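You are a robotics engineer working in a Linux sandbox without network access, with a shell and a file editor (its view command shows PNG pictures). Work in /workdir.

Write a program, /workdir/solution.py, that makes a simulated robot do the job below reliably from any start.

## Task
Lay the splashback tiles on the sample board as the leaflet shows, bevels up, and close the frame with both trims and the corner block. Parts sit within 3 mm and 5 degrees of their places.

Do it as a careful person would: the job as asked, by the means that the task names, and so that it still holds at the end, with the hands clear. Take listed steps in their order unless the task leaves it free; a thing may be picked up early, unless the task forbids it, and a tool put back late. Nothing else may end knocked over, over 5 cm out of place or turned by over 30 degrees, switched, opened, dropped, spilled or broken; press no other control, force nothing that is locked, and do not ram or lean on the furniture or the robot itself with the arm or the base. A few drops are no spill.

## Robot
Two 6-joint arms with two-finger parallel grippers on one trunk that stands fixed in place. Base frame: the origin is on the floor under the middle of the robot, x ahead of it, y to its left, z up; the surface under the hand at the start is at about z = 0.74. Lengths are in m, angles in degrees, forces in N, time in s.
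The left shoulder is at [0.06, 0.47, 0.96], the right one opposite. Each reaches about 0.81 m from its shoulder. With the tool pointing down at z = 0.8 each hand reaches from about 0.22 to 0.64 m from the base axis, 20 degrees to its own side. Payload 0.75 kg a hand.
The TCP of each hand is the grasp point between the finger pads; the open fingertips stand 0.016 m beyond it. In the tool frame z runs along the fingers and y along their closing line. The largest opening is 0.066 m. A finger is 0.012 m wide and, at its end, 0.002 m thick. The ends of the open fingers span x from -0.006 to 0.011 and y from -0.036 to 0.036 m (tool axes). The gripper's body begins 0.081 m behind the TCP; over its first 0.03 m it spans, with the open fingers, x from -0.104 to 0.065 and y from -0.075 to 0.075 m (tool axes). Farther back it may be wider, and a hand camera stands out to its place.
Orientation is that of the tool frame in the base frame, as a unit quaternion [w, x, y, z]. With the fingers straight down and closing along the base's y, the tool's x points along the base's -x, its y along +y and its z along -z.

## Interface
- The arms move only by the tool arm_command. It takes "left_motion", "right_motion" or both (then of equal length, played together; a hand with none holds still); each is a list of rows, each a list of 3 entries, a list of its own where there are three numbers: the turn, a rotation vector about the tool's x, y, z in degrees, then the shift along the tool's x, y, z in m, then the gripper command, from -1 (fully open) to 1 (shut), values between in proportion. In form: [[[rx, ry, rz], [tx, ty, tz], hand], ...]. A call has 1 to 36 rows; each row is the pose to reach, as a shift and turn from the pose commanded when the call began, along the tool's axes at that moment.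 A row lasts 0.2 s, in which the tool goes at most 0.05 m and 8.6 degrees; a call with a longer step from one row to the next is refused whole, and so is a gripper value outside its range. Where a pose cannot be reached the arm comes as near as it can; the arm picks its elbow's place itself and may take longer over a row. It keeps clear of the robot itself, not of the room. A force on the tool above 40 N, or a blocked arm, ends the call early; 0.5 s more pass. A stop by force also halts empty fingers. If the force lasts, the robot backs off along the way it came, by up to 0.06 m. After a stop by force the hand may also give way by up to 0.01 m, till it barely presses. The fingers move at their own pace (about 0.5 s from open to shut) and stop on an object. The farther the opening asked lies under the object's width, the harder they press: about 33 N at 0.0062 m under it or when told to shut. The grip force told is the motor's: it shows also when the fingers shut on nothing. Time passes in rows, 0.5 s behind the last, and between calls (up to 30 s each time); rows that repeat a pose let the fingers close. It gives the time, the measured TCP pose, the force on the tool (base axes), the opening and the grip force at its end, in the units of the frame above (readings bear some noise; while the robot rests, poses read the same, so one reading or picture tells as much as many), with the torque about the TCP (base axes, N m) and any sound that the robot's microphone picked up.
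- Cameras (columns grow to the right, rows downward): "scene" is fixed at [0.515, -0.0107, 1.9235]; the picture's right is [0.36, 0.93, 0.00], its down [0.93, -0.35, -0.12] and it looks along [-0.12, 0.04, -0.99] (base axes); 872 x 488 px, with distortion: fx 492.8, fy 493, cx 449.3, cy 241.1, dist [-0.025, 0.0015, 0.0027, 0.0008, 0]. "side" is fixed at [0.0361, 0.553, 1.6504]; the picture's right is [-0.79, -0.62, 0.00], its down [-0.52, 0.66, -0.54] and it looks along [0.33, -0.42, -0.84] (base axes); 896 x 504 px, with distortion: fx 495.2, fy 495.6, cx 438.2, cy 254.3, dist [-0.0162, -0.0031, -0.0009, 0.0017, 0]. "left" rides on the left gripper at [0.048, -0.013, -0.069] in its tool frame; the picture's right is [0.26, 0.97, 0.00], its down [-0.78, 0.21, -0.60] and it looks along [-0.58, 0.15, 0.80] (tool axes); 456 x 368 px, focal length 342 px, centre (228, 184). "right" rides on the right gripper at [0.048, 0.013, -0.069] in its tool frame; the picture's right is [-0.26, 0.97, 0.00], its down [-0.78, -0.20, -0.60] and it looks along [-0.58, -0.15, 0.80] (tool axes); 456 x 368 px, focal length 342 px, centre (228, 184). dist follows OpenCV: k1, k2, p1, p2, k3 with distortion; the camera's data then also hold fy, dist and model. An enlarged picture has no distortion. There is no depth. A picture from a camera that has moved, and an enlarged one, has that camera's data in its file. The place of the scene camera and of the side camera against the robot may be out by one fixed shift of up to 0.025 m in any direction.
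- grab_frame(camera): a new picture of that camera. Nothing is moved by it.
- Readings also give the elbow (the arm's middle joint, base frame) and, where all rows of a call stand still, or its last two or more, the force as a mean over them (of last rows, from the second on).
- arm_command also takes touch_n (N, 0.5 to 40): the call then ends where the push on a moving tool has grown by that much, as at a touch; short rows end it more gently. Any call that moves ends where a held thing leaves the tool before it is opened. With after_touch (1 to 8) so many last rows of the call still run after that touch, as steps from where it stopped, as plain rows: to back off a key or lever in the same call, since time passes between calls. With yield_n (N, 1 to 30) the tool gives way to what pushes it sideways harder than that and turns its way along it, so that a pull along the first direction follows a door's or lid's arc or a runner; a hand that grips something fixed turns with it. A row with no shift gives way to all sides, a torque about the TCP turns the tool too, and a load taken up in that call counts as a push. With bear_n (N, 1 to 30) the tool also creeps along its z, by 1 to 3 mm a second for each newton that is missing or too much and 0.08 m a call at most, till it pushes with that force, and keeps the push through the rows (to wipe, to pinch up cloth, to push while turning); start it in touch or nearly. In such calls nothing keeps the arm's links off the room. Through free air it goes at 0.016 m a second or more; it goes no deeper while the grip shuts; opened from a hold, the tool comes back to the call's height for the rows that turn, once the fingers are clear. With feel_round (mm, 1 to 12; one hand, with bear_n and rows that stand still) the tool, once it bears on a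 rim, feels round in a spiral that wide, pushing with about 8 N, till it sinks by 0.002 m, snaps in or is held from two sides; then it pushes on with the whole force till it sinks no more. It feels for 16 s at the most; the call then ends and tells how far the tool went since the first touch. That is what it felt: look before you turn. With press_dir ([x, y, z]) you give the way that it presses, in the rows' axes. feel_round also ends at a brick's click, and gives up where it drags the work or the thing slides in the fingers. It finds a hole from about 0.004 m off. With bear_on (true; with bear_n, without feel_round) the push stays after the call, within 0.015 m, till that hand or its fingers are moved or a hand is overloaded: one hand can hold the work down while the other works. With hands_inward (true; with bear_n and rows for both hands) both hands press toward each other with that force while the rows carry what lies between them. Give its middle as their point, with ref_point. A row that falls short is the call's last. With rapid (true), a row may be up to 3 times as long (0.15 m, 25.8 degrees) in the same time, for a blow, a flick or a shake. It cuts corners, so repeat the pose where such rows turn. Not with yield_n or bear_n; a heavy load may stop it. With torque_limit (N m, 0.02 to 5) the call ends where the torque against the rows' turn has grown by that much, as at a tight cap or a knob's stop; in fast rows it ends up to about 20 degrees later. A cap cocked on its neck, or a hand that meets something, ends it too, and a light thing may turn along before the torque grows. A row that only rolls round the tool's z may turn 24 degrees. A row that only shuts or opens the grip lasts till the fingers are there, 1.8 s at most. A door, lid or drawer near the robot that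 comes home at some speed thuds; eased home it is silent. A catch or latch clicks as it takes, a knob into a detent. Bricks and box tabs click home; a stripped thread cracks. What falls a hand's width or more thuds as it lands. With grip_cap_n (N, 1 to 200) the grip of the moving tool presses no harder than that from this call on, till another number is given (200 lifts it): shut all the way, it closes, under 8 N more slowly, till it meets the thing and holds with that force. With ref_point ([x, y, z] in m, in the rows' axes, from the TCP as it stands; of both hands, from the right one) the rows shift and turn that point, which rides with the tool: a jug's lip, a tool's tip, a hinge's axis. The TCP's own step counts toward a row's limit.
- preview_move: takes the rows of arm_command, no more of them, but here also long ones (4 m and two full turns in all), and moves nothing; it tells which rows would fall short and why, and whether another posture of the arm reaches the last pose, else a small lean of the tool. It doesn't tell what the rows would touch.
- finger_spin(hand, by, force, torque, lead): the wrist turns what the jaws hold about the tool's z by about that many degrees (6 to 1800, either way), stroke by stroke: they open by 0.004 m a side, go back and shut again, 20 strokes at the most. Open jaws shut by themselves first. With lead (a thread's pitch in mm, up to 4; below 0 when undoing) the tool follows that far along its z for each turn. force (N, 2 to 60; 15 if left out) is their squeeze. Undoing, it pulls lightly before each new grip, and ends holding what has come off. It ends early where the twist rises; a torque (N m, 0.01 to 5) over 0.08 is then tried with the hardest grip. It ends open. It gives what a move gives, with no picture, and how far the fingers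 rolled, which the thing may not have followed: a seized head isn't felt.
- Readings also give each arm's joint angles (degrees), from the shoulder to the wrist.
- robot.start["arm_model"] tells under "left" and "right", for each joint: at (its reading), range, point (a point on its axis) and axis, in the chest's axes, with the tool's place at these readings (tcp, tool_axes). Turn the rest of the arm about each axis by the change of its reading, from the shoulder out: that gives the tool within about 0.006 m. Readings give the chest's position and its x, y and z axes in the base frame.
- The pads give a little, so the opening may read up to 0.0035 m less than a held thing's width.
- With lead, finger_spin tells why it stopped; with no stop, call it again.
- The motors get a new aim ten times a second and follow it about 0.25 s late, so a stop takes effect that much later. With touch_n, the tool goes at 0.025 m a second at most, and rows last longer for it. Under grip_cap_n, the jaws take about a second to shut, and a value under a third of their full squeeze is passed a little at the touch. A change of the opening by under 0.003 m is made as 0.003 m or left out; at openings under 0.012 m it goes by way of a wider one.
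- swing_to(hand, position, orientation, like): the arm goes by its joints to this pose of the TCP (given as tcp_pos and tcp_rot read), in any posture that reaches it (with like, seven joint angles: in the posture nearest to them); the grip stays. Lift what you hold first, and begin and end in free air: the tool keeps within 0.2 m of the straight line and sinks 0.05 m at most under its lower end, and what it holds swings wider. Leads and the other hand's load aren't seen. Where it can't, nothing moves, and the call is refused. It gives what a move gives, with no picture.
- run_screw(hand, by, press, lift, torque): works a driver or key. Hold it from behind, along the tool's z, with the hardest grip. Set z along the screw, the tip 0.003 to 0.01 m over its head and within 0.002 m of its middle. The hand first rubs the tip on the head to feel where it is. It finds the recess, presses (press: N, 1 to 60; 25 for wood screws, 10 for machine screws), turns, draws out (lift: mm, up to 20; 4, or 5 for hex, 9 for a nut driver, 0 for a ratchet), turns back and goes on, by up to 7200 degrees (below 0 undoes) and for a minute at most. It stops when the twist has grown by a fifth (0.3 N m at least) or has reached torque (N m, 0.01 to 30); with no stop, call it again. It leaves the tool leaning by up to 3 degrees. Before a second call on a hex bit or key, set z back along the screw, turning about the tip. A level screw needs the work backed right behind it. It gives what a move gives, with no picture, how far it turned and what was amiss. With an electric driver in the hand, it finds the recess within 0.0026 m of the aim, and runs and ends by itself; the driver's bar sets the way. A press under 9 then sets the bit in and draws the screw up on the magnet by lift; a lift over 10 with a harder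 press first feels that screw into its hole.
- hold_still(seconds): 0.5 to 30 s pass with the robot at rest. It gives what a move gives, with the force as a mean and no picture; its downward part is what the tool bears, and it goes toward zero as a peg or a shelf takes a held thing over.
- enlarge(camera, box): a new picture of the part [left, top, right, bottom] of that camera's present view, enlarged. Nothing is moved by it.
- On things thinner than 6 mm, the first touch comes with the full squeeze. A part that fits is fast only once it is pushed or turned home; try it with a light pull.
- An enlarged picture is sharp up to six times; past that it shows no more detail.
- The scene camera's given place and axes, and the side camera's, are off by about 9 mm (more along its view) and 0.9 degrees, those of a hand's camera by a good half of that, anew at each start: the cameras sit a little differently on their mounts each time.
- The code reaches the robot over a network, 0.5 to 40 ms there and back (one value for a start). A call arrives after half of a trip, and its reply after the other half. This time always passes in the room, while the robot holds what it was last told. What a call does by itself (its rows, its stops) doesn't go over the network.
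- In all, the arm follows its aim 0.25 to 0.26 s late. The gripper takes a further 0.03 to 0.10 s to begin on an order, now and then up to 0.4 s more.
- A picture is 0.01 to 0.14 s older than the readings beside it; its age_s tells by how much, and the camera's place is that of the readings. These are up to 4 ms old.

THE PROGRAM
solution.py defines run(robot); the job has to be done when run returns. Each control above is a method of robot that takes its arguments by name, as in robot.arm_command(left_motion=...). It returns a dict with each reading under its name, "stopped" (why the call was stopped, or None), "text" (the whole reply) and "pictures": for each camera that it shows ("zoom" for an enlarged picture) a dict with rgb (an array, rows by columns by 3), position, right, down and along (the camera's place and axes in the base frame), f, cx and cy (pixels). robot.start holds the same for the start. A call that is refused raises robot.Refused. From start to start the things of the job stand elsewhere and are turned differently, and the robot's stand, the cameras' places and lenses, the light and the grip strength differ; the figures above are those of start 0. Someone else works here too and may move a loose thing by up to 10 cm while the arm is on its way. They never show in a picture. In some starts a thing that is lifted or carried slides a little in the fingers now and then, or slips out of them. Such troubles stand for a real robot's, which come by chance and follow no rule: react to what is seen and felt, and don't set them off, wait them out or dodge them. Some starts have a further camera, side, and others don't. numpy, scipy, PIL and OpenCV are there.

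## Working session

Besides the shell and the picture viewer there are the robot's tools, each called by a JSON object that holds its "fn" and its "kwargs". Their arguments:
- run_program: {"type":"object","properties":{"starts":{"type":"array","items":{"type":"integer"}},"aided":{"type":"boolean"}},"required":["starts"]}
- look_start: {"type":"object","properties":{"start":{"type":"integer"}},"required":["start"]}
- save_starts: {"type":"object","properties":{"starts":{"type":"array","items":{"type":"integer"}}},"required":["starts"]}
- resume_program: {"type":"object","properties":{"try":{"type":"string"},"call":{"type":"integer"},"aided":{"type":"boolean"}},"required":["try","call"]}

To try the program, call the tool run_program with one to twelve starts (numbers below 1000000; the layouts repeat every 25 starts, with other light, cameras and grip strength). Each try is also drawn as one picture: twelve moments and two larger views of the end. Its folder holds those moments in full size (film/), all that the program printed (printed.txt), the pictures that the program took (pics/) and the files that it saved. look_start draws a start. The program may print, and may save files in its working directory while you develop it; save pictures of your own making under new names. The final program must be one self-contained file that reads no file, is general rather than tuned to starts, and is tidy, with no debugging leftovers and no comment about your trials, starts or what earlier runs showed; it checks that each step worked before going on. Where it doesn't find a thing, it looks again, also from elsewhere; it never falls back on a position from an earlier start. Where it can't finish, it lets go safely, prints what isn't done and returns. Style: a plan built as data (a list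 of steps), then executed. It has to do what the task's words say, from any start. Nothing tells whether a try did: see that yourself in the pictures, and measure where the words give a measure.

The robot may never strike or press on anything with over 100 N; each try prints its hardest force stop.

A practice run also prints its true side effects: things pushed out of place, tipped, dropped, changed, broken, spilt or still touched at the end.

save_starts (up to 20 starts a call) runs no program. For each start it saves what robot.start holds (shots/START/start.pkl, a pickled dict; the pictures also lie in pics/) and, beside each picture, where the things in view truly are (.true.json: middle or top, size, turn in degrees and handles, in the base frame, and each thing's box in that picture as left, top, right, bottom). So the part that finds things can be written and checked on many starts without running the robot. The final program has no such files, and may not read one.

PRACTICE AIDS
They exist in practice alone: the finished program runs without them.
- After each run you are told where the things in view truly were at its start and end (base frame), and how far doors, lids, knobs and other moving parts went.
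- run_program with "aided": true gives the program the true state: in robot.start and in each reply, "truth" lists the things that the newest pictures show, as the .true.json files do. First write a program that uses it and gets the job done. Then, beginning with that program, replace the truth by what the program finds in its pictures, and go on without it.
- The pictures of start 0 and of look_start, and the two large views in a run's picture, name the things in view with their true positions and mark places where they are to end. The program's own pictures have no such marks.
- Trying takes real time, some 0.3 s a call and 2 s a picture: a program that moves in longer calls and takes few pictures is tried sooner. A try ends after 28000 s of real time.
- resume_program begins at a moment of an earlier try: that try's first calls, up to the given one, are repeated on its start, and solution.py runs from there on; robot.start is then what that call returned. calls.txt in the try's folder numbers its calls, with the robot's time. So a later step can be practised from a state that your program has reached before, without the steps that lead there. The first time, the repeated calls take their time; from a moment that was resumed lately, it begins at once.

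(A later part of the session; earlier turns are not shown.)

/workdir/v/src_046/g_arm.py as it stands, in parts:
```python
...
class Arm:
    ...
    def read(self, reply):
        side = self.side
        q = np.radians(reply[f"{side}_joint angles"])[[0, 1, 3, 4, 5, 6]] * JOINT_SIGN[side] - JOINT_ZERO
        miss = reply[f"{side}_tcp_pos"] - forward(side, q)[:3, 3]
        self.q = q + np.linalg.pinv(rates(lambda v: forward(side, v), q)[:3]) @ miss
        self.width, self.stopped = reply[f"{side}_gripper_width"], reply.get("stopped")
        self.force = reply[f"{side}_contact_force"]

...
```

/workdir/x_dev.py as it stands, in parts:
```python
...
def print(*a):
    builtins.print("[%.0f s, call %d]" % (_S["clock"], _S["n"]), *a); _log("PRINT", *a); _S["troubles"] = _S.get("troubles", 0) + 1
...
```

```bash
cd /workdir; cat src/h_plan.py
```

```text
# ---------------------------------------------------------------- the hand's shape and reach

DOWN = np.diag([-1.0, 1.0, -1.0])
FINGER_SHELL = np.array([(x, y, 15.7 - back) for back in (0, 2.5, 5, 8, 12, 17, 23, 30, 40)
                         for x in np.linspace(-2.2 - 0.36 * back, 8.7 + 0.2 * back, 5)
                         for y in (0, 1.9 + 0.44 * back)] + lattice((-32, 32, 4), (0, 26, 2), (-48, -48, 1))) * MM
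BODY = [np.array(part) * MM for part in (
    lattice((-32, 32, 3), (-77, 77, 9), (-104, -74, 2)), lattice((33, 69, 4), (-30, 30, 5), (-92, -59, 2)),
    [(x, y, z) for x, z in ((-70, -83), (-106, -83), (-124, -108), (-90, -130), (-30, -100)) for y in (-24, 0, 24)],
    lattice((-45, 45, 3), (-35, 35, 2), (-200, -110, 4)))]
PLATE_FRONT, PLATE_TOP, COLUMN_RADIUS = 0.186, 0.845, 0.094
JOINT_EASE = np.array([10, 2, 6, 25, 10, 20]) * DEG


def hand_points(width):
    return np.vstack([finger(FINGER_SHELL, -1, width), finger(FINGER_SHELL, 1, width), *BODY])


def crowding(gap):
    """What a narrow gap costs."""
    return (max(3.5 * MM - gap, 0) / (1.5 * MM)) ** 2 if gap > 1.0 * MM else np.inf


def body_gap(arm, q, points):
    """How far these points of the tool stay from the arm's column and the plate on which it stands."""
    points = apply(forward(arm.side, q), points)
    return min(np.maximum(points[:, 0] - PLATE_FRONT, points[:, 2] - PLATE_TOP).min(),
               np.hypot(*(points - SHOULDERS[arm.side]).T[:2]).min() - COLUMN_RADIUS)


def strain(arm, pose):
    """What a pose costs the arm: more near its limits and where it has had trouble, and endless beyond the limits."""
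    q = arm.joints_at(pose)
    room = np.minimum(q - JOINT_LOW, JOINT_HIGH - q)
    if room.min() <= 0:
        return np.inf
    troubles = sum(np.abs((q - there) * JOINT_LEVER).max() < 0.05 for there in arm.troubles)
    return 0.6 * np.exp(-room / JOINT_EASE).sum() + 0.05 * q[3] ** 2 + 0.02 * q[5] ** 2 \
        + crowding(body_gap(arm, q, HAND) / 3 + MM) + 0.5 * troubles ** 3


def grip_styles(shape):
    """(cost, tool pose in the thing's frame) of the ways to take it across its width."""
    length, tall = shape.size[0], shape.size[2] > TILE_HEIGHT
    height = 6.5 * MM if tall else 1.6 * MM
    offsets = (0, -0.15, 0.15, -0.3, 0.3) if shape.size[1] < 0.1 * length else (0, -0.13, 0.13)
    tilts = np.array([0, 12, 22, 30, 37, 43, -12, -22, -30, -35]) * DEG
    rolls = np.array([0, -6, 6] if tall else [0]) * DEG
    styles = []
    for tilt, roll, offset in itertools.product(tilts, rolls, offsets):
        rotation = rot_x(roll) @ rot_y(-tilt) @ DOWN
        tip = np.array([offset * length, 0, height + 5.5 * MM * abs(np.sin(tilt))])
        cost = 1.3 * tilt ** 2 + 0.2 * (tilt < 0) + 25 * abs(roll) + 15 * offset ** 2 + 10 * abs(offset) * length
        styles.append((cost, frame(rotation, tip - rotation @ TIP)))
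    return styles


def squared(grip):
    """The grip as the pads make it: the thing midway between them, its width along their closing line."""
    held = inverse(grip)
    along, across = unit(held[:3, 0] * (1, 0, 1)), np.array([0, np.sign(held[1, 1]), 0])
    return inverse(frame(np.c_[along, across, np.cross(along, across)], held[:3, 3] * (1, 0, 1)))


def leanings():
    """Tool orientations, leaning to all sides and spun all round."""
    leans = [np.eye(3)] + [turn(heading(side * DEG) * tilt * DEG)
                           for tilt in (15, 25, 33, 40, 46) for side in range(0, 360, 15)]
    return np.array([lean @ rot_z(spin * DEG) @ DOWN for lean in leans for spin in range(0, 360, 30)])


LEANINGS = leanings()
HAND = hand_points(OPEN)
SHUT_FINGERS = hand_points(0.0)[:2 * len(FINGER_SHELL)]
GRASP_ROOM, RELEASE_ROOM = 11 * MM, 7 * MM
PUSH_HEIGHT, PUSH_RUN_UP = 2.8 * MM, 4 * MM
DRAG_LENGTH, DRAG_LAG = 75 * MM, 5 * MM
# The turns that take a toppled part well past its balance, so that it falls on to its face when let go.
TIPPING = {"corner block": rot_y(68 * DEG), "long trim": rot_x(50 * DEG), "short trim": rot_x(50 * DEG)}
# (cost, spin, lean, distance back, distance inward) of the places to look from, the cheapest first.
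LOOKOUTS = sorted((abs(spin) / 20 + abs(lean) / 12 + 20 * back + 10 * abs(pull), spin * DEG, lean * DEG, back, pull)
                  for spin in (0, -25, 25, -50, 50, -90, 90) for lean in (0, 12, -12, 24)
                  for back in (0, 0.025, 0.05, 0.09) for pull in np.arange(-0.06, 0.13, 0.02))
# Pairs of joint steps by which a route may leave its start and come to its goal: raised, or drawn in.
DETOURS = sorted(itertools.product(np.array([(0, 0, 0, 0, 0, 0), (0, -10, 0, 0, 10, 0), (0, -22, 0, 0, 22, 0),
                                             (0, -12, 18, 0, -4, 0), (0, -25, 37, 0, -8, 0),
                                             (0, -40, 60, 0, -12, 0)]) * DEG, repeat=2),
                 key=lambda pair: np.abs(pair).sum())


def fingertip(rotation, direction):
    """From the TCP to where the shut fingers first meet a tile's side, at the height of their lowest corner."""
    points = SHUT_FINGERS @ rotation.T
    lowest = points[:, 2].min()
    points = points[points[:, 2] < lowest + TILE_HEIGHT - BEVEL[1] - PUSH_HEIGHT + 0.5 * MM]
    lead = points @ direction
    point = points[lead > lead.max() - 0.6 * MM].mean(0)
    return np.r_[(point + direction * (lead.max() - point @ direction))[:2], lowest]


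# ---------------------------------------------------------------- planning

@dataclass
class Carry:
    """The pose is the part's present one, turned within its symmetry so that the grip fits it."""
    cost: float
    arm: Arm
    part: Thing
    pose: np.ndarray
    grip: np.ndarray
    spots: list


@dataclass
class Stroke:
    """A move of the shut fingertips against a part, from the tool pose start by shift."""
    cost: float
    arm: Arm
    part: Thing
    start: np.ndarray
    shift: np.ndarray


@dataclass
class Spot:
    """A pose in which a part may be left; one that goes on pins is let go above it, and drops."""
    cost: float
    pose: np.ndarray
    drop: float = 0.0


NO_STROKE = Stroke(np.inf, None, None, None, None)


def cheapest(options):
    best = min(options, key=lambda option: option.cost, default=None)
    return best if best and best.cost < np.inf else None


class Planner:
    """Chooses grips, spots and strokes that the arms can reach and that touch nothing else."""

    def __init__(self, room, arms):
        self.room, self.arms = room, arms

    def change(self, arm):
        return 0.5 * any(other.busy for other in self.arms if other is not arm)

    def hold(self, arm, part, grip, spots, taking=False):
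        """(cost, spot, the part's pose there) of the best spot at which to have the part in this grip."""
        points = hand_points(part.shape.size[1] + (GRASP_ROOM if taking else RELEASE_ROOM))
        best = (np.inf, None, None)
        for spot in spots:
            for turned in part.shape.turns if spot.cost < best[0] else ():
                pose = spot.pose @ turned
                tool = shifted(pose @ grip, UP * spot.drop)
                cost = spot.cost + strain(arm, tool) + 0.1 * (part is arm.load) * (1 - pose[:3, 0] @ part.pose[:3, 0])
                if cost < best[0]:
                    placed, level = apply(tool, points), self.room.support(pose[:3, 3])
                    body_height = placed[len(SHUT_FINGERS):, 2].min() - level
                    cost += crowding(min(self.room.clearance(placed, level, part), body_height / 3))
                if cost < best[0]:
                    best = (cost, spot, pose)
        return best

    def holds(self, part, spots, taking=False):
        """The same for each arm and style of grip that is possible at all."""
        found = {(arm, k): self.hold(arm, part, grip if taking else squared(grip), spots, taking)
                 for arm in self.arms for k, (_, grip) in enumerate(grip_styles(part.shape))}
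        return {key: hold for key, hold in found.items() if hold[0] < np.inf}

    def join(self, part, takes, puts, spots):
        styles = grip_styles(part.shape)
        return cheapest(Carry(takes[arm, k][0] + puts[arm, k][0] + styles[k][0] + self.change(arm), arm, part,
                              takes[arm, k][2], styles[k][1], spots)
                        for arm, k in takes if (arm, k) in puts)

    def carry(self, parts, spots):
        """The best way to bring one of the parts to one of the spots, if need be by way of a free place."""
        puts = self.holds(parts[0], spots)
        takes = {part: self.holds(part, [Spot(0, part.pose)], True) for part in parts}
        direct = cheapest(filter(None, (self.join(part, takes[part], puts, spots) for part in parts)))
        if direct or not puts or not any(takes.values()):
            return direct
        relays = []
        for spot in self.free_spots(parts[0]):
            midway = self.holds(parts[0], [spot], True)
            onward = self.join(parts[0], midway, puts, spots)
            for part in parts if onward else ():
                relay = self.join(part, takes[part], midway, [spot])
                if relay:
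                    relay.cost += onward.cost
                    relays.append(relay)
            if len(relays) >= 12 * len(parts):
                break
        return cheapest(relays)

    def gap(self, part, pose):
        return self.room.clearance(apply(pose, part.shape.sole), self.room.support(pose[:3, 3]), part)

    def free_spots(self, part, near=(0.3, 0), margin=8 * MM):
        """Free places on the table or the slab, the nearest first."""
        places = itertools.product(np.arange(0.25, 0.6, 0.0125), np.arange(-0.36, 0.37, 0.03))
        for x, y in sorted(places, key=lambda place: np.hypot(*np.subtract(place, near[:2]) * (1, 1.5))):
            level = self.room.support(np.array([x, y, 0]))
            for yaw in np.arange(0, part.shape.period, 30 * DEG):
                pose = flat(x, y, level, yaw)
                if apply(pose, part.shape.corners)[:, 0].min() > self.room.front and self.gap(part, pose) > margin \
                        and all(self.room.support(point) == level for point in apply(pose, 0.6 * part.shape.corners)):
                    yield Spot(0, pose)

    def table_spots(self, part, barred=lambda place: False, **options):
        spots = (spot for spot in self.free_spots(part, **options)
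                 if spot.pose[2, 3] == TABLE_Z and not barred(spot.pose[:3, 3]))
        return list(itertools.islice(spots, 120))

    def tipped_spots(self, part):
        """Spots in which a toppled part stands on an edge, about to fall on to its face."""
        tips = [frame(rotation, UP * -(part.shape.corners @ rotation[2]).min())
                for rotation in (TIPPING[part.kind], TIPPING[part.kind].T)]
        return [Spot(0, spot.pose @ tip)
                for spot in self.table_spots(part, near=part.place + (0.03, 0, 0), margin=25 * MM) for tip in tips]

    def sweep(self, part, start, end):
        """The gaps beside a part, step by step, as it slides from start to end."""
        count = int(np.linalg.norm(end[:3, 3] - start[:3, 3]) / (8 * MM)) + 3
        return np.array([self.gap(part, between(start, end, share)) for share in np.linspace(0, 1, count)[1:]])

    def staging(self, part, goal):
        """Spots short of a tile's goal, where the fingers may find room and from which it can be pushed home."""
        offsets = [(-back, side) for back in (8, 10, 12, 14, 17, 21, 27, 35, 45, 60, 75, 90, 105)
                   for side in (0, -1.5, -2, -2.5, -3, -3.5, 2)]
        offsets += [(-back, way * side) for side in (8, 10, 12, 14, 17, 21) for way in (-1, 1) for back in (2, 3)]
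        spots = []
        for offset in np.array(offsets) * MM:
            pose, lane = (shifted(goal, self.room.board.pose[:3, :2] @ shift)
                          for shift in (offset, np.where(np.abs(offset) < 5 * MM, offset, np.sign(offset) * 5 * MM)))
            cost = np.abs(offset).max() / 0.03 + np.abs(offset).min() / 0.02 + crowding(self.gap(part, pose))
            if cost < np.inf and self.room.support(pose[:3, 3]) > TABLE_Z:
                cost += max(1 - self.sweep(part, pose, lane).min() / (2 * MM), 0) ** 2
            if cost < 8 and self.room.support(pose[:3, 3]) > TABLE_Z:
                spots.append(Spot(cost, pose))
        return sorted(spots, key=lambda spot: spot.cost)

    def stroke(self, part, costs, contacts, offset, shift):
        """The best stroke from one of the (cost, point) contacts; costs rate LEANINGS, offset places the TCP."""
        level, points, options = self.room.support(part.place), hand_points(0.0), []
        for arm, (extra, point) in itertools.product(self.arms, contacts):
            wrists = [p - LEANINGS @ (TIP + UP * WRIST_TO_TCP) - SHOULDERS[arm.side] for p in (point, point + shift)]
            for k in np.flatnonzero(np.linalg.norm(wrists, axis=2).max(0) < UPPER_ARM + FOREARM + 0.02):
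                options.append((costs[k] + extra + self.change(arm), k, arm, point))
        best = NO_STROKE
        for cost, k, arm, point in sorted(options, key=lambda option: option[0]):
            if cost >= best.cost:
                break
            start = frame(LEANINGS[k], point - offset(LEANINGS[k]))
            end = shifted(start, shift)
            cost += max(strain(arm, pose) for pose in (start, end))
            if cost < best.cost:
                cost += crowding(min(self.room.clearance(apply(pose, points), level, part) for pose in (start, end)))
            if cost < best.cost:
                best = Stroke(cost, arm, part, start, shift)
        return cheapest([best])

    def push(self, tile, goal, extra):
        """(stroke, direction, expected pose) of the next push on a tile's side that brings it nearer its goal."""
        error = (goal[:3, 3] - tile.place) * (1, 1, 0)
        twist = wrap(yaw_of(goal) - yaw_of(tile.pose), tile.shape.period)
        if abs(twist) > 20 * DEG or not self.room.rests(tile) or self.room.support(tile.place) == TABLE_Z:
            return None
        half = np.array(tile.shape.size[:2]) / 2
        faces = [(heading(yaw_of(tile.pose) + k * np.pi / 2), *np.roll(half, k)) for k in range(4)]
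        for ahead, depth, width in sorted(faces, key=lambda face: -error @ face[0] - abs(twist) * face[2] / 2):
            aside, left = np.cross(UP, ahead), error @ ahead
            if left + abs(twist) * width < 0.6 * MM or left < -0.5 * MM or left < 0.15 * abs(error @ aside):
                continue
            along = max(left, 0.3 * MM) if left < 25 * MM else min(left - 12 * MM, 35 * MM)
            moves = [np.clip(error @ aside + lane, -0.4 * along, 0.4 * along)
                     for lane in ((0,) if left < 25 * MM else (0, -3 * MM, 3 * MM))]
            ends = [nudged(tile.pose, np.r_[ahead * along + aside * across, 0, 0, twist]) for across in moves]
            gaps = [min(*self.sweep(tile, tile.pose, end), 2.5 * MM) for end in ends]
            across, end = moves[np.argmax(gaps)], ends[np.argmax(gaps)]
            if max(gaps) < -3 * MM and along > 6 * MM:
                continue
            gyration = depth ** 2 + width ** 2
            ideal = np.clip(-(gyration * twist + depth * across) / along, 9 * MM - width, width - 9 * MM)
            shift = ahead * (along - ideal * twist + PUSH_RUN_UP + extra) + aside * (across - depth * twist)
            face = tile.place - ahead * (depth + PUSH_RUN_UP) + UP * PUSH_HEIGHT
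            contacts = [(abs(slide) * (along / gyration / (2 * DEG) + 20), face + aside * (ideal + slide))
                        for slide in np.arange(-28, 29, 7) * MM if abs(ideal + slide) < width - 4 * MM]
            costs = 1 - LEANINGS[:, 2, 2] ** 2 + 0.6 * np.abs(LEANINGS[:, :, 0] @ ahead) \
                + 3 * np.maximum(0.35 - LEANINGS[:, :, 2] @ ahead, 0)
            stroke = self.stroke(tile, costs, contacts, partial(fingertip, direction=ahead), shift)
            if stroke:
                return stroke, ahead, end
        return None

    def press(self, part, contacts, shift):
        """A stroke that bears on the part's top at one of the (cost, distance along it) contacts.

        It draws the part from a little behind its middle, so that a trim does not roll over.
        """
        def lowest(rotation):
            points = SHUT_FINGERS @ rotation.T
            return points[points[:, 2] < points[:, 2].min() + 0.6 * MM].mean(0)

        costs = 1.5 * (1 - LEANINGS[:, 2, 2] ** 2) + np.abs(LEANINGS[:, 2, 0])
        contacts = [(cost, apply(part.pose, (along, 0, part.shape.size[2])) - unit(shift) * 5 * MM)
                    for cost, along in contacts]
        return self.stroke(part, costs, contacts, lowest, shift)

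    def drag(self, part, spots):
        """The next stroke that draws a part toward a place where it lies flat and can be taken, or taken better."""
        puts, styles = self.holds(part, spots), grip_styles(part.shape)
        takeable = self.holds(part, [Spot(0, part.pose)], True)
        if not puts or takeable and self.room.support(part.place) > TABLE_Z:
            return None
        relay, start = np.inf if takeable else 5, self.room.levelled(part.pose)
        reach, now = max(part.shape.size[0] / 2 - 10 * MM, 0), self.gap(part, start)
        contacts = [(0.3 * abs(share), share * reach) for share in (0, -0.5, 0.5, -1, 1)]
        front = min(self.room.front, apply(part.pose, part.shape.corners)[:, 0].min())
        best = NO_STROKE
        for length, angle in itertools.product((0.025, 0.05, 0.08, 0.12, 0.17, 0.25), np.arange(0, 360, 30) * DEG):
            end, cost = shifted(start, heading(angle) * length), length / 0.03
            if cost < best.cost and apply(end, part.shape.corners)[:, 0].min() > front:
                gaps, end = self.sweep(part, start, end), self.room.levelled(end)
                cost += 2 * np.exp((min(now, 0) - gaps.min()) / (3 * MM)) + (gaps < -MM).sum()
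                promising = cost < min(best.cost, 30) and self.gap(part, end) > -MM
                takes = self.holds(part, [Spot(0, end)], True) if promising else {}
                cost += min((take[0] + styles[k][0] + min(puts.get((arm, k), [np.inf])[0], relay)
                             for (arm, k), take in takes.items()), default=np.inf)
                shift = heading(angle) * min(length + DRAG_LAG, DRAG_LENGTH)
                stroke = cost < best.cost and self.press(part, contacts, shift)
                if stroke and cost + stroke.cost < best.cost:
                    best = replace(stroke, cost=cost + stroke.cost)
        return cheapest([best])

    def lookout(self, arm, rotation, point, distance=0.075):
        """A tool pose, turned about like this, from which the hand's camera shows the point; None if there is none."""
        best = Spot(np.inf, None)
        inward = unit((SHOULDERS[arm.side] - point) * (1, 1, 0))
        for cost, spin, lean, back, pull in LOOKOUTS:
            if cost >= best.cost:
                break
            turned = turn(np.cross(UP, inward) * lean) @ rot_z(spin) @ rotation
            pose = frame(turned, point - turned @ (-0.012 - 0.2 * back, 0, distance + back) + inward * pull)
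            pose = shifted(pose, UP * max(self.room.ceiling - apply(pose, HAND)[:, 2].min(), 0))
            x, y, depth = apply(inverse(pose @ arm.mount), point)
            cost += 8 * (max(-y / depth - 0.25, 0) + max(abs(x) / depth - 0.3, 0))
            if cost < best.cost and strain(arm, pose) < 4 and self.room.headroom(apply(pose, HAND)) > 0:
                best = Spot(cost, pose)
        return best.pose

    def route(self, arm, start, goal, points):
        """Joint angles from start to goal that keep these points of the tool clear of everything."""
        def gap(q):
            return min(self.room.headroom(apply(arm.tool_at(q), points)), body_gap(arm, q, points))

        wanted, best = min(gap(start), gap(goal), 20 * MM) - 2 * MM, (-np.inf, None)
        for out, back in DETOURS:
            knots = np.array([start, *np.clip([start + out, goal + back], JOINT_LOW, JOINT_HIGH), goal])
            times = np.r_[0, np.cumsum(np.abs(np.diff(knots, axis=0) * (1.6, 1.6, 1.3, 1, 1, 1)).max(1) + 1e-6)]
            shares = np.linspace(0, 1, int(times[-1] / (5.5 * DEG)) + 4)[1:]
            shares = (shares + (1 - np.cos(shares * np.pi)) / 2) / 2
            path = np.array([np.interp(shares * times[-1], times, column) for column in knots.T]).T
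            for q in path[:-1]:
                tool = arm.tool_at(q)
                lift = self.room.ceiling - apply(tool, points)[:, 2].min()
                q[1] -= max(lift, 0) / np.linalg.norm((tool[:3, 3] - SHOULDERS[arm.side])[:2])
            best = max(best, (min(map(gap, path)), list(path)), key=lambda pair: pair[0])
            if best[0] >= wanted:
                break
        return best[1]
```

```bash
cd /workdir; awk '{print $4}' runs/046_start223/calls.txt | cut -c1-3 | tr '\n' ' ' | sed 's/arm/a/g; s/enl/e/g; s/gra/G/g; s/swi/S/g; s/ //g' | fold -w 100; echo; ls runs/046_start223/pics | head -20; ls runs/046_start223/pics/*.png | wc -l; cat x_dev.py | head -80; cat mk.sh
```

```text
SSeeeeeeeeeaaGaGGaGaGaaGaGaSaaGaGGaGaGaGaGaGaGaaaGaaaaaSeaGaaaaaaaaaSeaGaGaaaaGaaaaaaSeaGaaaaaaaaSea
GaaaaaaaaSeaGaGaSaSeeeeeeeeeaGaGaaaGaaaaaaaSeaGaGaaaGaaaaaaSeaGaaaaaaSeaGaaaaaaaSeeeeeeeeeeaaGaGaaaa
aaGaaaaaSeaGaaaaaaaSeaGaaaaaaSeaGaaaaaaSeaGaGaaaaaGaaaaaSeaGaaaaaaaaSeaGaaaaaaaaSeaGaGaaaaGaaaaaaSea
GaaaaaaaSeaGaaaaaaaaSeaGaaaaaaaaSeaGaGaaaGaaaaaaSeaGaaaaaaaSeaGaaaaaaaSeeeeeeeeeeaGaGaaaGaSaaaaSaSee
eeeeeeeaGaGaaaaGaaaaaaSeaGaaaaaaaSeaGaaaaaaaSeaGaGaaaGaaaaaaSeaGaaaaaaaaSeaGaaaaaaSeaGaGaaaGaaaaaaSe
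aGaaaaaaSeaGaaaaaaSeaGaaaaaaaaSeeeeeeeeeeaGaGaaaGaaaaaaaSeaGaaaaaaaaaSeaGaaaaaaaSeaGaGaaaaGaaaaaaSea
GaaaaaaSeaGaaaaaaSeaGaGaaaGaaaaaaaSeaGaaaaaaaaSeaGaGaaaGaaaaaaaSeaGaaaaaaSeaGaaaaaaSeeeeeeeeeeaGaaaa
aaaSeaGaaaaaaSeeeeeeeeeeaGaGaaaGaGaaaaGaaaSeaGaaaaaGaGaaaGaGeeaaaaaGaGeeaaaaaaGaaaSeaGaaaaaaGaaaaaGa
GaaaGaGeeaaaaaaaaaGaaaSeaGaaaaaaGaaaaaSeeeeeeeee
000_left.json
000_left.png
000_right.json
000_right.png
000_scene.json
000_scene.png
000_side.json
000_side.png
003_zoom.json
003_zoom.png
004_zoom.json
004_zoom.png
005_zoom.json
005_zoom.png
006_zoom.json
006_zoom.png
007_zoom.json
007_zoom.png
008_zoom.json
008_zoom.png
257


# ======== development logging (not part of the final program)
import pickle, time, traceback, builtins
_MAXCALLS, _MAXTROUBLES = 1800, 8
_T = open("trace.txt", "w"); _D = [0]; _PICS = []; _S = {"clock": 0.0, "truth": [], "n": 0}
np.set_printoptions(precision=1, suppress=True, linewidth=200)
def _log(*a):
    _T.write("%6.1f %4d " % (_S["clock"], _S["n"]) + "  " * _D[0] + " ".join(str(x) for x in a) + "\n"); _T.flush()
def print(*a):
    builtins.print("[%.0f s, call %d]" % (_S["clock"], _S["n"]), *a); _log("PRINT", *a); _S["troubles"] = _S.get("troubles", 0) + 1
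class _Robot:
    def __init__(s, r): s.r = r; s.start = r.start; s.Refused = r.Refused; _S["truth"] = r.start.get("truth", [])
    def __getattr__(s, name):
        def call(**k):
            _S["n"] += 1
            if _S["n"] > _MAXCALLS or _S.get("troubles", 0) > _MAXTROUBLES: raise KeyError("dev abort")
            r = getattr(s.r, name)(**k)
            _S["clock"] = r.get("clock", _S["clock"])
            if r.get("truth"): _S["truth"] = r["truth"]
            if name in ("arm_command", "swing_to"):
                odd = [l for l in r["text"].split("\n") if ":" not in l[:22] or l.startswith(("sound", "stopped", "note"))]
                odd = [l for l in odd if l.strip() and not l.startswith(("left_", "right_", "chest", "clock", "left joints allow", "right joints allow"))]
                if odd: _log("TEXT", odd)
            return r
        return call
def _board(pose):
    b = inverse(_J.room.board.pose) @ pose
    return "b(%.1f %.1f %.1f | %.1f %.1f %.1f)" % (*(b[:3, 3] / MM), *(Rotation.from_matrix(b[:3, :3]).as_euler("xyz") / DEG))
def _slotmiss(part):
    best = min(((_J.misfit(part, _J.place(s)), s) for s in SLOTS if s.kind == part.kind), key=lambda p: np.abs(p[0]).max())
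    return "slot%s max %.1f" % (best[0].mean(0) / MM, np.abs(best[0]).max() / MM) if np.abs(best[0]).max() < 0.12 else ""
def _wrap(cls, name, before=None, after=None):
    old = getattr(cls, name)
    def new(self, *a, **k):
        if before: _log(name.upper(), before(self, *a, **k))
        _D[0] += 1
        try: r = old(self, *a, **k)
        except Trouble as t:
            _log("!! trouble in", name, t); raise
        finally: _D[0] -= 1
        if after:
            t = after(self, r, *a, **k)
            if not (isinstance(t, str) and t == "-"): _log(name + ":", t)
        return r
    setattr(cls, name, new)
def _tilt(p): return "tilt %.0f" % np.degrees(np.arccos(min(1, -p[2, 2])))
def _miss(arm, pose): return "miss %s rot %s F %s" % ((apply(arm.tool, TIP) - apply(pose, TIP)) / MM, difference(arm.tool, pose)[3:] / DEG, np.array(arm.reply[arm.side + "_contact_force"]))
def _overlay(view, camera, things):
    im = np.ascontiguousarray(view.rgb[..., ::-1]).astype(np.uint8); raw = cv2.imencode(".jpg", im, [1, 93])[1]
    return raw, view.clear.copy() if view.clear.size < 2e5 else None
_FITS = []
_fit = fit
def fit(views, camera, covariance, things, doubts, *a, **k):
    before = [(t.kind, t.pose.copy(), t.toppled) for t in things]
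    f = _fit(views, camera, covariance, things, doubts, *a, **k)
    _FITS.append((views, camera, covariance, before, [(t.kind, t.pose.copy(), t.toppled) for t in things], f, things)); del _FITS[:-12]
    return f
def _keep(tag, entry):
    views, camera, covariance, before, after, f, things = entry
    for v in views[:12]:
        _PICS.append(dict(screens=[(t.kind, t.pose) for t in v.screens], extra=_S.get("extra"), tag=tag, n=_S["n"], jpg=cv2.imencode(".jpg", v.rgb[..., ::-1].astype(np.uint8), [1, 95])[1], clear=cv2.imencode(".png", v.clear)[1], f=v.f, centre=v.centre, given=v.given,
                          camera0=camera, covariance=covariance, camera=f.camera, before=before, after=after))
_look = Hands.look
def look(self, arm, part=None, guesses=(), rough=False):
    _FITS.clear(); tool = arm.tool; ok = "raised"; _S["extra"] = (arm.mount, arm.width, arm.side)
    try:
        ok = _look(self, arm, part, guesses, rough); return ok
    finally:
        if _FITS:
            e = max(_FITS, key=lambda e: e[5].matched[e[6][-1]].sum()); f, things = e[5], e[6]
            _keep("look %s %s" % (arm.side, ok), e if ok is True else _FITS[0])
            d = difference(arm.tool, tool)
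            _log("look#%d" % (len(_PICS) - 1), ok, "fits", len(_FITS), "share %.2f of %d" % (f.share(*things), sum(v.sum() for v in f.stations.values())), "tool moved", (apply(arm.tool, TIP) - apply(tool, TIP)) / MM, d[3:] / DEG,
                 *([part.kind, f.matched[things[-1]], f.stations[things[-1]], "vs guess", difference(part.pose, guesses[0][0]) / np.r_[[MM] * 3, [DEG] * 3], _board(part.pose), _slotmiss(part)] if part else []),
                 "refuted", [t.kind for t in things if f.refutes(t)] or "")
Hands.look = look
_wrap(Job, "do", lambda s, step: (step.action, [str(x) for x in step.slots][:1]))
_wrap(Job, "let_go", lambda s: "")
_wrap(Hands, "carry", lambda s, p: "%s %s %s cost %.1f %s off %.0f spots %d" % (p.arm.side, p.part.kind, p.part.place / MM, p.cost, _tilt(p.grip), apply(p.grip, TIP)[0] / MM, len(p.spots)))
cd /workdir; cat src/*.py x_dev.py "$@" > solution.py; python3 -m py_compile solution.py
```

```bash
cd /workdir; awk '{print $4}' runs/046_start223/calls.txt | cut -c1-3 | tr '\n' ' ' | sed 's/arm/a/g; s/enl/e/g; s/gra/G/g; s/swi/S/g; s/ //g' > v/seq.txt; python3 -c "
s=open('v/seq.txt').read(); i=s.find('aGaGaaaGaSaaaaSaS'); print(i)"; sed -n 378,402p runs/046_start223/calls.txt; ls runs/046_start223/pics/*.png | sed 's/.*\///' | tr '\n' ' ' | fold -w 200 | sed -n 7,11p
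```

```text
381
378 596.3 s enlarge
379 596.3 s enlarge
380 596.4 s enlarge
381 596.4 s enlarge
382 603.1 s arm_command
383 603.1 s grab_frame
384 604.5 s arm_command
385 604.6 s grab_frame
386 606.2 s arm_command
387 607.3 s arm_command
388 613.5 s arm_command
389 613.5 s grab_frame
390 614.6 s arm_command
391 615.3 s swing_to
392 621.2 s arm_command
393 623.4 s arm_command
394 624.1 s arm_command
395 625.6 s arm_command
396 626.4 s swing_to
397 631.2 s arm_command
398 631.9 s swing_to
399 632.0 s enlarge
400 632.0 s enlarge
401 632.0 s enlarge
402 632.1 s enlarge
oom.png 320_left.png 322_left.png 328_left.png 336_zoom.png 338_right.png 348_zoom.png 350_right.png 361_zoom.png 363_right.png 373_zoom.png 375_right.png 378_right.png 382_right.png 390_zoom.png 392_
right.png 402_zoom.png 404_right.png 413_zoom.png 414_zoom.png 415_zoom.png 416_zoom.png 417_zoom.png 418_zoom.png 419_zoom.png 420_zoom.png 421_zoom.png 422_zoom.png 425_left.png 427_left.png 431_lef
t.png 441_zoom.png 442_zoom.png 443_zoom.png 444_zoom.png 445_zoom.png 446_zoom.png 447_zoom.png 448_zoom.png 449_zoom.png 452_left.png 454_left.png 459_left.png 467_zoom.png 469_left.png 479_zoom.png
 481_right.png 490_zoom.png 492_right.png 494_right.png 499_right.png 507_zoom.png 509_right.png 519_zoom.png 522_right.png 530_zoom.png 532_left.png 534_left.png 538_left.png 547_zoom.png 549_right.p
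ng 557_zoom.png 559_right.png 567_zoom.png 569_right.png 580_zoom.png 581_zoom.png 582_zoom.png 583_zoom.png 584_zoom.png 585_zoom.png 586_zoom.png 587_zoom.png 588_zoom.png 589_zoom.png 591_right.png
```

```bash
cd /workdir; python3 -c "
import cv2,numpy as np
ims=[cv2.imread(f'runs/046_start223/pics/{n}_left.png') for n in (425,427,431,452)]
cv2.imwrite('v/a.jpg',np.vstack([np.hstack(ims[:2]),np.hstack(ims[2:])]))"; cat runs/046_start223/pics/431_left.json | head -40 | tr -d '\n '
```

```text
{"position":[0.4126,0.0935,0.867],"right":[0.9452,0.3254,-0.0283],"down":[0.2803,-0.7637,0.5816],"along":[0.1676,-0.5576,-0.813],"f":341.5,"cx":228.0,"cy":184.0,"age_s":0.037}
```

View /workdir/v/a.jpg

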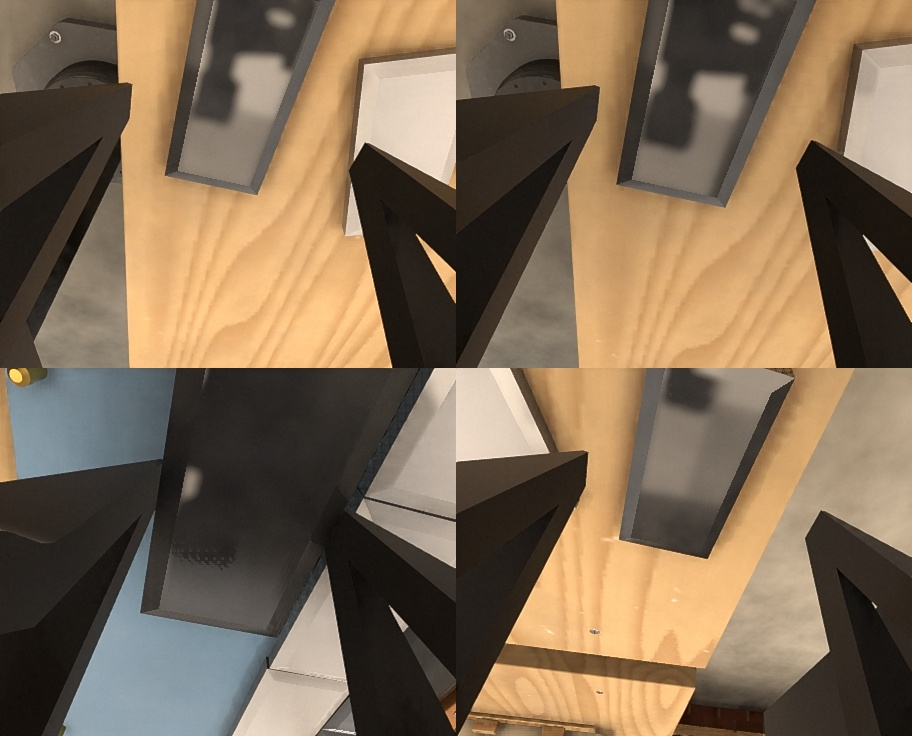

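```bash
cd /workdir; bash mk.sh; cat tr.sh
```

```text
# tr.sh RUN [pattern] : filtered trace
grep -v "joints allow a turn about the tool's z of: \[[-0-9., ]*\]\"\]$" runs/$1*/trace.txt | grep -E "${2:-.}" | sed -E 's/ +/ /g; s/\[ /[/g; s/refuted $//; s/tool moved/tm/; s/ fits 1//' 
```

{"fn": "run_program", "kwargs": {"starts": [223,218]}}

```text
start 223: the program ran to its end; ended at 1390 s after 931 calls; force stops 0; side effects: none; picture: runs/047_start223/film.png
truly, at the start (base frame, m): black tile middle [0.283, 0.395, 0.745], turned -96.0 degrees; black tile middle [0.389, 0.209, 0.745], turned -69.0 degrees; black tile middle [0.305, -0.286, 0.745], turned -86.0 degrees; grey half tile middle [0.455, -0.269, 0.745], turned 125.0 degrees; grey tile middle [0.282, 0.18, 0.745], turned 48.0 degrees; grey tile middle [0.474, 0.348, 0.745], turned -77.0 degrees; grey half tile middle [0.681, -0.346, 0.745], turned -143.0 degrees; black tile middle [0.662, 0.233, 0.745], turned -151.0 degrees; green tile middle [0.31, -0.427, 0.745], turned -171.0 degrees; black tile middle [0.668, 0.358, 0.745], turned -59.0 degrees; grey half tile middle [0.526, -0.411, 0.745], turned 85.0 degrees; grey tile middle [0.369, 0.376, 0.745], turned -74.0 degrees; grey tile middle [0.514, 0.222, 0.745], turned 93.0 degrees; grey half tile middle [0.431, -0.353, 0.745], turned -4.0 degrees; short oak trim middle [0.542, -0.512, 0.747], turned 10.0 degrees; long oak trim middle [0.299, -0.057, 0.747], turned -94.0 degrees
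truly, at the end (base frame, m): black tile middle [0.441, 0.05, 0.757], turned -90.0 degrees; black tile middle [0.54, -0.148, 0.757], turned -90.0 degrees; black tile middle [0.54, -0.049, 0.757], turned 90.0 degrees; grey half tile middle [0.491, -0.173, 0.757], turned 90.0 degrees; grey tile middle [0.491, -0.099, 0.757], turned 90.0 degrees; grey tile middle [0.392, 0.0, 0.757], turned -90.0 degrees; grey half tile middle [0.391, 0.074, 0.757], turned -180.0 degrees; black tile middle [0.441, -0.149, 0.757], turned 91.0 degrees; green tile middle [0.442, -0.049, 0.757], turned -90.0 degrees; black tile middle [0.54, 0.05, 0.757], turned -90.0 degrees; grey half tile middle [0.491, 0.075, 0.757], turned -90.0 degrees; grey tile middle [0.391, -0.099, 0.757], turned 89.0 degrees; grey tile middle [0.491, 0.001, 0.757], turned 90.0 degrees; grey half tile middle [0.392, -0.173, 0.757], turned -1.0 degrees; short oak trim middle [0.465, -0.207, 0.759], turned 0.0 degrees; long oak trim middle [0.358, -0.049, 0.759], turned -90.0 degrees
[673 s, call 423] Trouble: the left arm was stopped: stopped in row 5 (left hand): the held thing left the tool; the commanded pose is now the measured one.
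[1030 s, call 654] Trouble: the left arm was stopped: stopped in row 7 (left hand): the held thing left the tool; the commanded pose is now the measured one.
[1054 s, call 674] Trouble: the left arm was stopped: stopped in row 5 (left hand): the held thing left the tool; the commanded pose is now the measured one.
[1078 s, call 694] Trouble: the left arm was stopped: stopped in row 5 (left hand): the held thing left the tool; the commanded pose is now the measured one.
[1390 s, call 931] All tiles are laid and the frame is closed.
cpu 103 s

start 218: the program ran to its end; ended at 1256 s after 847 calls; force stops 0; side effects: none; picture: runs/047_start218/film.png
truly, at the start (base frame, m): black tile middle [0.543, 0.245, 0.745], turned -88.0 degrees; black tile middle [0.371, 0.263, 0.745], turned -88.0 degrees; black tile middle [0.322, -0.352, 0.745], turned -142.0 degrees; grey half tile middle [0.414, -0.236, 0.745], turned -98.0 degrees; grey tile middle [0.301, 0.292, 0.745], turned -86.0 degrees; grey tile middle [0.473, 0.412, 0.745], turned -79.0 degrees; grey half tile middle [0.703, -0.391, 0.745], turned 165.0 degrees; black tile middle [0.688, 0.279, 0.745], turned -168.0 degrees; green tile middle [0.371, -0.537, 0.745], turned 176.0 degrees; black tile middle [0.614, 0.432, 0.745], turned 114.0 degrees; grey half tile middle [0.54, -0.455, 0.745], turned 155.0 degrees; grey tile middle [0.373, 0.419, 0.745], turned -130.0 degrees; grey tile middle [0.452, 0.235, 0.745], turned -76.0 degrees; grey half tile middle [0.423, -0.317, 0.745], turned -18.0 degrees; short oak trim middle [0.624, -0.294, 0.747], turned -167.0 degrees; long oak trim middle [0.309, -0.085, 0.747], turned -84.0 degrees
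truly, at the end (base frame, m): black tile middle [0.54, 0.1, 0.757], turned -90.0 degrees; black tile middle [0.441, -0.098, 0.757], turned 91.0 degrees; black tile middle [0.54, -0.099, 0.757], turned 90.0 degrees; grey half tile middle [0.491, -0.124, 0.757], turned 0.0 degrees; grey tile middle [0.491, -0.048, 0.757], turned 90.0 degrees; grey tile middle [0.392, 0.05, 0.757], turned -90.0 degrees; grey half tile middle [0.392, -0.124, 0.757], turned 179.0 degrees; black tile middle [0.54, 0.0, 0.757], turned 90.0 degrees; green tile middle [0.441, 0.001, 0.757], turned 90.0 degrees; black tile middle [0.441, 0.1, 0.757], turned 90.0 degrees; grey half tile middle [0.491, 0.124, 0.757], turned -180.0 degrees; grey tile middle [0.392, -0.05, 0.757], turned -91.0 degrees; grey tile middle [0.491, 0.05, 0.757], turned -90.0 degrees; grey half tile middle [0.392, 0.124, 0.757], turned 89.0 degrees; short oak trim middle [0.465, -0.157, 0.759], turned 180.0 degrees; long oak trim middle [0.358, -0.001, 0.759], turned -90.0 degrees
[85 s, call 51] Trouble: the left arm was stopped: stopped in row 5 (left hand): the held thing left the tool; the commanded pose is now the measured one.
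[1256 s, call 847] All tiles are laid and the frame is closed.
cpu 87 s
```

```bash
cd /workdir; bash tr.sh 047_start223 | awk '$2>=640 && $2<=725' | cut -c1-260
```

```text
1009.4 640 glide: miss [-0.3 -0.7 0.3] rot [-0. 0. -0.1] F [-2.3 -2.9 3. ]
1009.4 640 descend: miss [-0.3 -0.7 0.3] rot [-0. 0. -0.1] F [-2.3 -2.9 3. ]
1010.3 641 glide: miss [-1.5 0.5 -0.4] rot [0.2 -0.1 -0.1] F [-3.8 -4.2 2.5]
1011.1 642 settle x1 [2.3] -> [0.]
1011.1 642 settle x0 [0.] -> [0.]
1011.1 642 settle x0 [0.] -> [0.]
1012.2 643 glide: miss [-1.6 2. 0.2] rot [0.1 0.1 0.1] F [2.8 4.1 -3.7]
1017.5 647 survey: pics to #168; 17 parts, missing []; laid: 0:1.0,1.1/0.1 1:1.0,1.7/0.0 2:1.0,1.0/-0.0 3:1.1,0.8/-0.0 4:1.4,1.4/0.1 5:1.4,1.7/-0.1 6:1.1,0.6/0.6 7:1.3,0.8/0.4 8:1.5,1.2/0.4 9:1.3,0.1/0.1 10:0.5,0.7/0.5 13:1.2,-5.3/0.4
1017.5 647 DO ('lay', ['the grey tile in row 4, place 2'])
1017.5 647 CARRY left grey tile [478.3 346.2 740. ] cost 0.7 tilt 0 off 0 spots 52
1023.7 649 look#169 True share 0.93 of 113 tm [0.3 -0.7 0.1] [-0.1 -0.1 -0.1] grey tile [54. 13.] [55. 13.] vs guess [0.5 -0.7 0. -0. -0. -0. ] b(-89.9 247.5 0.0 | 0.0 0.0 -77.1) 
1023.7 649 TAKE 
1025.2 651 look#170 True share 0.95 of 65 tm [0.1 -0.1 -0. ] [0. 0. -0.] grey tile [47. 13.] [48. 13.] vs guess [-0.1 0.4 -0. -0. -0. -0. ] b(-90.0 247.9 0.0 | 0.0 0.0 -77.1) 
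1025.2 651 settle x0 [1.1 -0.2] -> [1.1 -0.2]
1026.8 652 glide: miss [-1.5 1.1 -0.6] rot [0.1 0.3 0.1] F [-1.9 0.9 2.6]
1026.8 652 descend: miss [-1.5 1.1 -0.6] rot [0.1 0.3 0.1] F [-1.9 0.9 2.6]
1028.0 653 set_fingers: asked 40.1 width 48.2 force 27.3
1028.0 653 take: width 48.2 miss [-1.4 1.1 -0.8] rot [0.1 0.3 0. ] F [-6.3 0.7 5.4]
1028.0 653 PUT 
1030.4 654 TEXT ['stopped in row 7 (left hand): the held thing left the tool; the commanded pose is now the measured one']
1030.4 654 !! trouble in follow the left arm was stopped: stopped in row 7 (left hand): the held thing left the tool; the commanded pose is now the measured one
1030.4 654 !! trouble in put the left arm was stopped: stopped in row 7 (left hand): the held thing left the tool; the commanded pose is now the measured one
1030.4 654 !! trouble in carry the left arm was stopped: stopped in row 7 (left hand): the held thing left the tool; the commanded pose is now the measured one
1030.4 654 PRINT Trouble: the left arm was stopped: stopped in row 7 (left hand): the held thing left the tool; the commanded pose is now the measured one.
1030.4 654 LET_GO 
1031.4 655 glide: miss [0. 0. 0.] rot [0. 0. 0.] F [-1.5 -0.1 0.1]
1037.6 667 survey: pics to #179; 17 parts, missing []; laid: 0:1.1,1.1/0.1 1:1.2,1.7/0.0 2:1.1,1.1/-0.1 3:1.2,0.9/-0.0 4:1.5,1.5/0.1 5:1.5,1.7/-0.1 6:1.2,0.6/0.6 7:1.4,0.8/0.4 8:1.5,1.2/0.5 9:1.3,0.1/0.4 10:0.6,0.7/0.5 13:1.1,-5.4/0.5
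1037.6 667 CARRY left grey tile [480.8 341.3 740. ] cost 0.7 tilt 0 off 0 spots 52
1047.9 669 look#180 True share 0.92 of 121 tm [0.2 -0. -0.2] [-0.1 -0. 0.1] grey tile [55. 13.] [55. 13.] vs guess [0.4 -0.6 0. -0. -0. 0. ] b(-87.4 242.7 0.0 | 0.0 0.0 -78.3) 
1047.9 669 TAKE 
1049.3 671 look#181 True share 0.94 of 65 tm [-0.1 -0. 0. ] [0. 0. -0.] grey tile [46. 13.] [47. 13.] vs guess [0.1 0.2 0. -0. -0. 0. ] b(-87.3 242.8 0.0 | 0.0 0.0 -78.2) 
1049.3 671 settle x0 [0.5 -1.1] -> [0.5 -1.1]
1051.0 672 glide: miss [-1. -0.4 -1.4] rot [0.2 0.3 -0.1] F [0.1 -0.3 2.8]
1051.0 672 descend: miss [-1. -0.4 -1.4] rot [0.2 0.3 -0.1] F [0.1 -0.3 2.8]
1052.1 673 set_fingers: asked 40.1 width 48.2 force 26.9
1052.1 673 take: width 48.2 miss [-1.1 -0.3 -1.6] rot [0.2 0.3 -0.1] F [1.1 -0.5 9.9]
1052.1 673 PUT 
1054.1 674 TEXT ['stopped in row 5 (left hand): the held thing left the tool; the commanded pose is now the measured one']
1054.1 674 !! trouble in follow the left arm was stopped: stopped in row 5 (left hand): the held thing left the tool; the commanded pose is now the measured one
1054.1 674 !! trouble in put the left arm was stopped: stopped in row 5 (left hand): the held thing left the tool; the commanded pose is now the measured one
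1054.1 674 !! trouble in carry the left arm was stopped: stopped in row 5 (left hand): the held thing left the tool; the commanded pose is now the measured one
1054.1 674 PRINT Trouble: the left arm was stopped: stopped in row 5 (left hand): the held thing left the tool; the commanded pose is now the measured one.
1054.1 674 LET_GO 
1055.1 675 glide: miss [-0. 0. -0.1] rot [0. 0. -0.] F [3.2 0. 0. ]
1061.5 687 survey: pics to #190; 17 parts, missing []; laid: 0:1.2,1.1/0.0 1:1.1,1.7/0.0 2:1.1,1.1/-0.1 3:1.2,0.9/-0.0 4:1.5,1.5/0.1 5:1.5,1.7/-0.1 6:1.2,0.6/0.6 7:1.4,0.8/0.4 8:1.5,1.2/0.5 9:1.3,0.1/0.4 10:0.6,0.7/0.5 13:1.1,-5.3/0.5
1061.5 687 CARRY left grey tile [479.7 341.4 740. ] cost 0.8 tilt 12 off 0 spots 52
1072.4 689 look#191 True share 0.86 of 527 tm [-0.1 0.4 -0.2] [0.4 0. -0. ] grey tile [55. 13.] [55. 13.] vs guess [0. 0.6 -0. -0. 0. -0.1] b(-88.9 243.9 0.0 | 0.0 0.0 -79.9) 
1072.4 689 TAKE 
1073.7 691 look#192 True share 0.87 of 382 tm [-0. 0.2 -0. ] [0.1 -0. -0. ] grey tile [44. 13.] [44. 13.] vs guess [-0.1 -0.1 -0. 0. 0. 0. ] b(-89.0 243.8 0.0 | 0.0 0.0 -79.9) 
1073.7 691 settle x0 [-0.2 -0.4] -> [-0.2 -0.4]
1075.4 692 glide: miss [-3.2 1.2 -0. ] rot [-0. 0.5 -0.1] F [-0.8 1. 3.1]
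1075.4 692 descend: miss [-3.2 1.2 -0. ] rot [-0. 0.5 -0.1] F [-0.8 1. 3.1]
1076.6 693 set_fingers: asked 40.1 width 48.2 force 27.4
1076.6 693 take: width 48.2 miss [-3. 1.4 -0.2] rot [-0. 0.5 0.1] F [-0.8 0.1 4.3]
1076.6 693 PUT 
1078.3 694 TEXT ['stopped in row 5 (left hand): the held thing left the tool; the commanded pose is now the measured one']
1078.3 694 !! trouble in follow the left arm was stopped: stopped in row 5 (left hand): the held thing left the tool; the commanded pose is now the measured one
1078.3 694 !! trouble in put the left arm was stopped: stopped in row 5 (left hand): the held thing left the tool; the commanded pose is now the measured one
1078.3 694 !! trouble in carry the left arm was stopped: stopped in row 5 (left hand): the held thing left the tool; the commanded pose is now the measured one
1078.3 694 PRINT Trouble: the left arm was stopped: stopped in row 5 (left hand): the held thing left the tool; the commanded pose is now the measured one.
1078.3 694 LET_GO 
1079.2 695 glide: miss [-0.9 0.2 0.1] rot [0. 0.3 -0.1] F [-3.5 0.4 -0.7]
1086.1 707 survey: pics to #201; 17 parts, missing []; laid: 0:1.1,1.1/0.0 1:1.2,1.7/0.0 2:1.1,1.1/-0.1 3:1.2,0.9/-0.0 4:1.5,1.5/0.1 5:1.5,1.7/-0.1 6:1.2,0.6/0.6 7:1.4,0.8/0.4 8:1.5,1.2/0.5 9:1.3,0.1/0.4 10:0.6,0.7/0.5 13:1.1,-5.3/0.5
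1086.1 707 CARRY left grey tile [476.3 341.4 740. ] cost 0.8 tilt 12 off 0 spots 52
1094.8 709 look#202 True share 0.88 of 550 tm [-0. -0.2 0.1] [-0. 0. -0.] grey tile [56. 13.] [56. 14.] vs guess [0. 0.5 -0. 0. 0. -0.1] b(-92.3 243.8 0.0 | 0.0 0.0 -79.3) 
1094.8 709 TAKE 
1096.3 711 look#203 True share 0.86 of 394 tm [-0.1 -0. 0. ] [0. 0. 0.] grey tile [44. 13.] [45. 13.] vs guess [0.1 -0.1 -0. 0. 0. 0. ] b(-92.2 243.7 0.0 | 0.0 0.0 -79.3) 
1096.3 711 settle x0 [-0.1 0.9] -> [-0.1 0.9]
1098.0 712 glide: miss [-1. -1.2 0.4] rot [0. -0.2 -0.4] F [0.2 -0.3 3.1]
1098.0 712 descend: miss [-1. -1.2 0.4] rot [0. -0.2 -0.4] F [0.2 -0.3 3.1]
1099.1 713 set_fingers: asked 40.1 width 48.2 force 27.0
1099.1 713 take: width 48.2 miss [-1.2 -1.3 0. ] rot [-0.1 -0.1 -0.4] F [-3.6 0.8 5.8]
1099.1 713 PUT 
1103.3 715 look#204 True share 0.98 of 411 tm [0.2 0.5 0.2] [-0. 0.1 -0. ] grey tile [38. 13.] [41. 13.] vs guess [0.3 0.3 0. -0.4 0.2 0.1] b(-187.4 -102.6 36.6 | -0.3 -0.0 -90.2) slot[-13.6 -3.2 25. ] max 25.2 
1104.4 716 glide: miss [0.8 1.2 -1.8] rot [0.2 0. 0.1] F [-3.9 6.1 2. ]
1108.2 721 settle x5 [0.7 1.1 0.8 1.1] -> [-1.1 -0.1 -1.4 -0.1]
1109.6 722 glide: miss [0.1 -0.5 2.4] rot [-0.3 -0.1 -0.1] F [-2.6 3.4 8. ]
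1109.6 722 set_down: True
1110.5 723 set_fingers: asked 56.1 width 56.4 force 0.8
```

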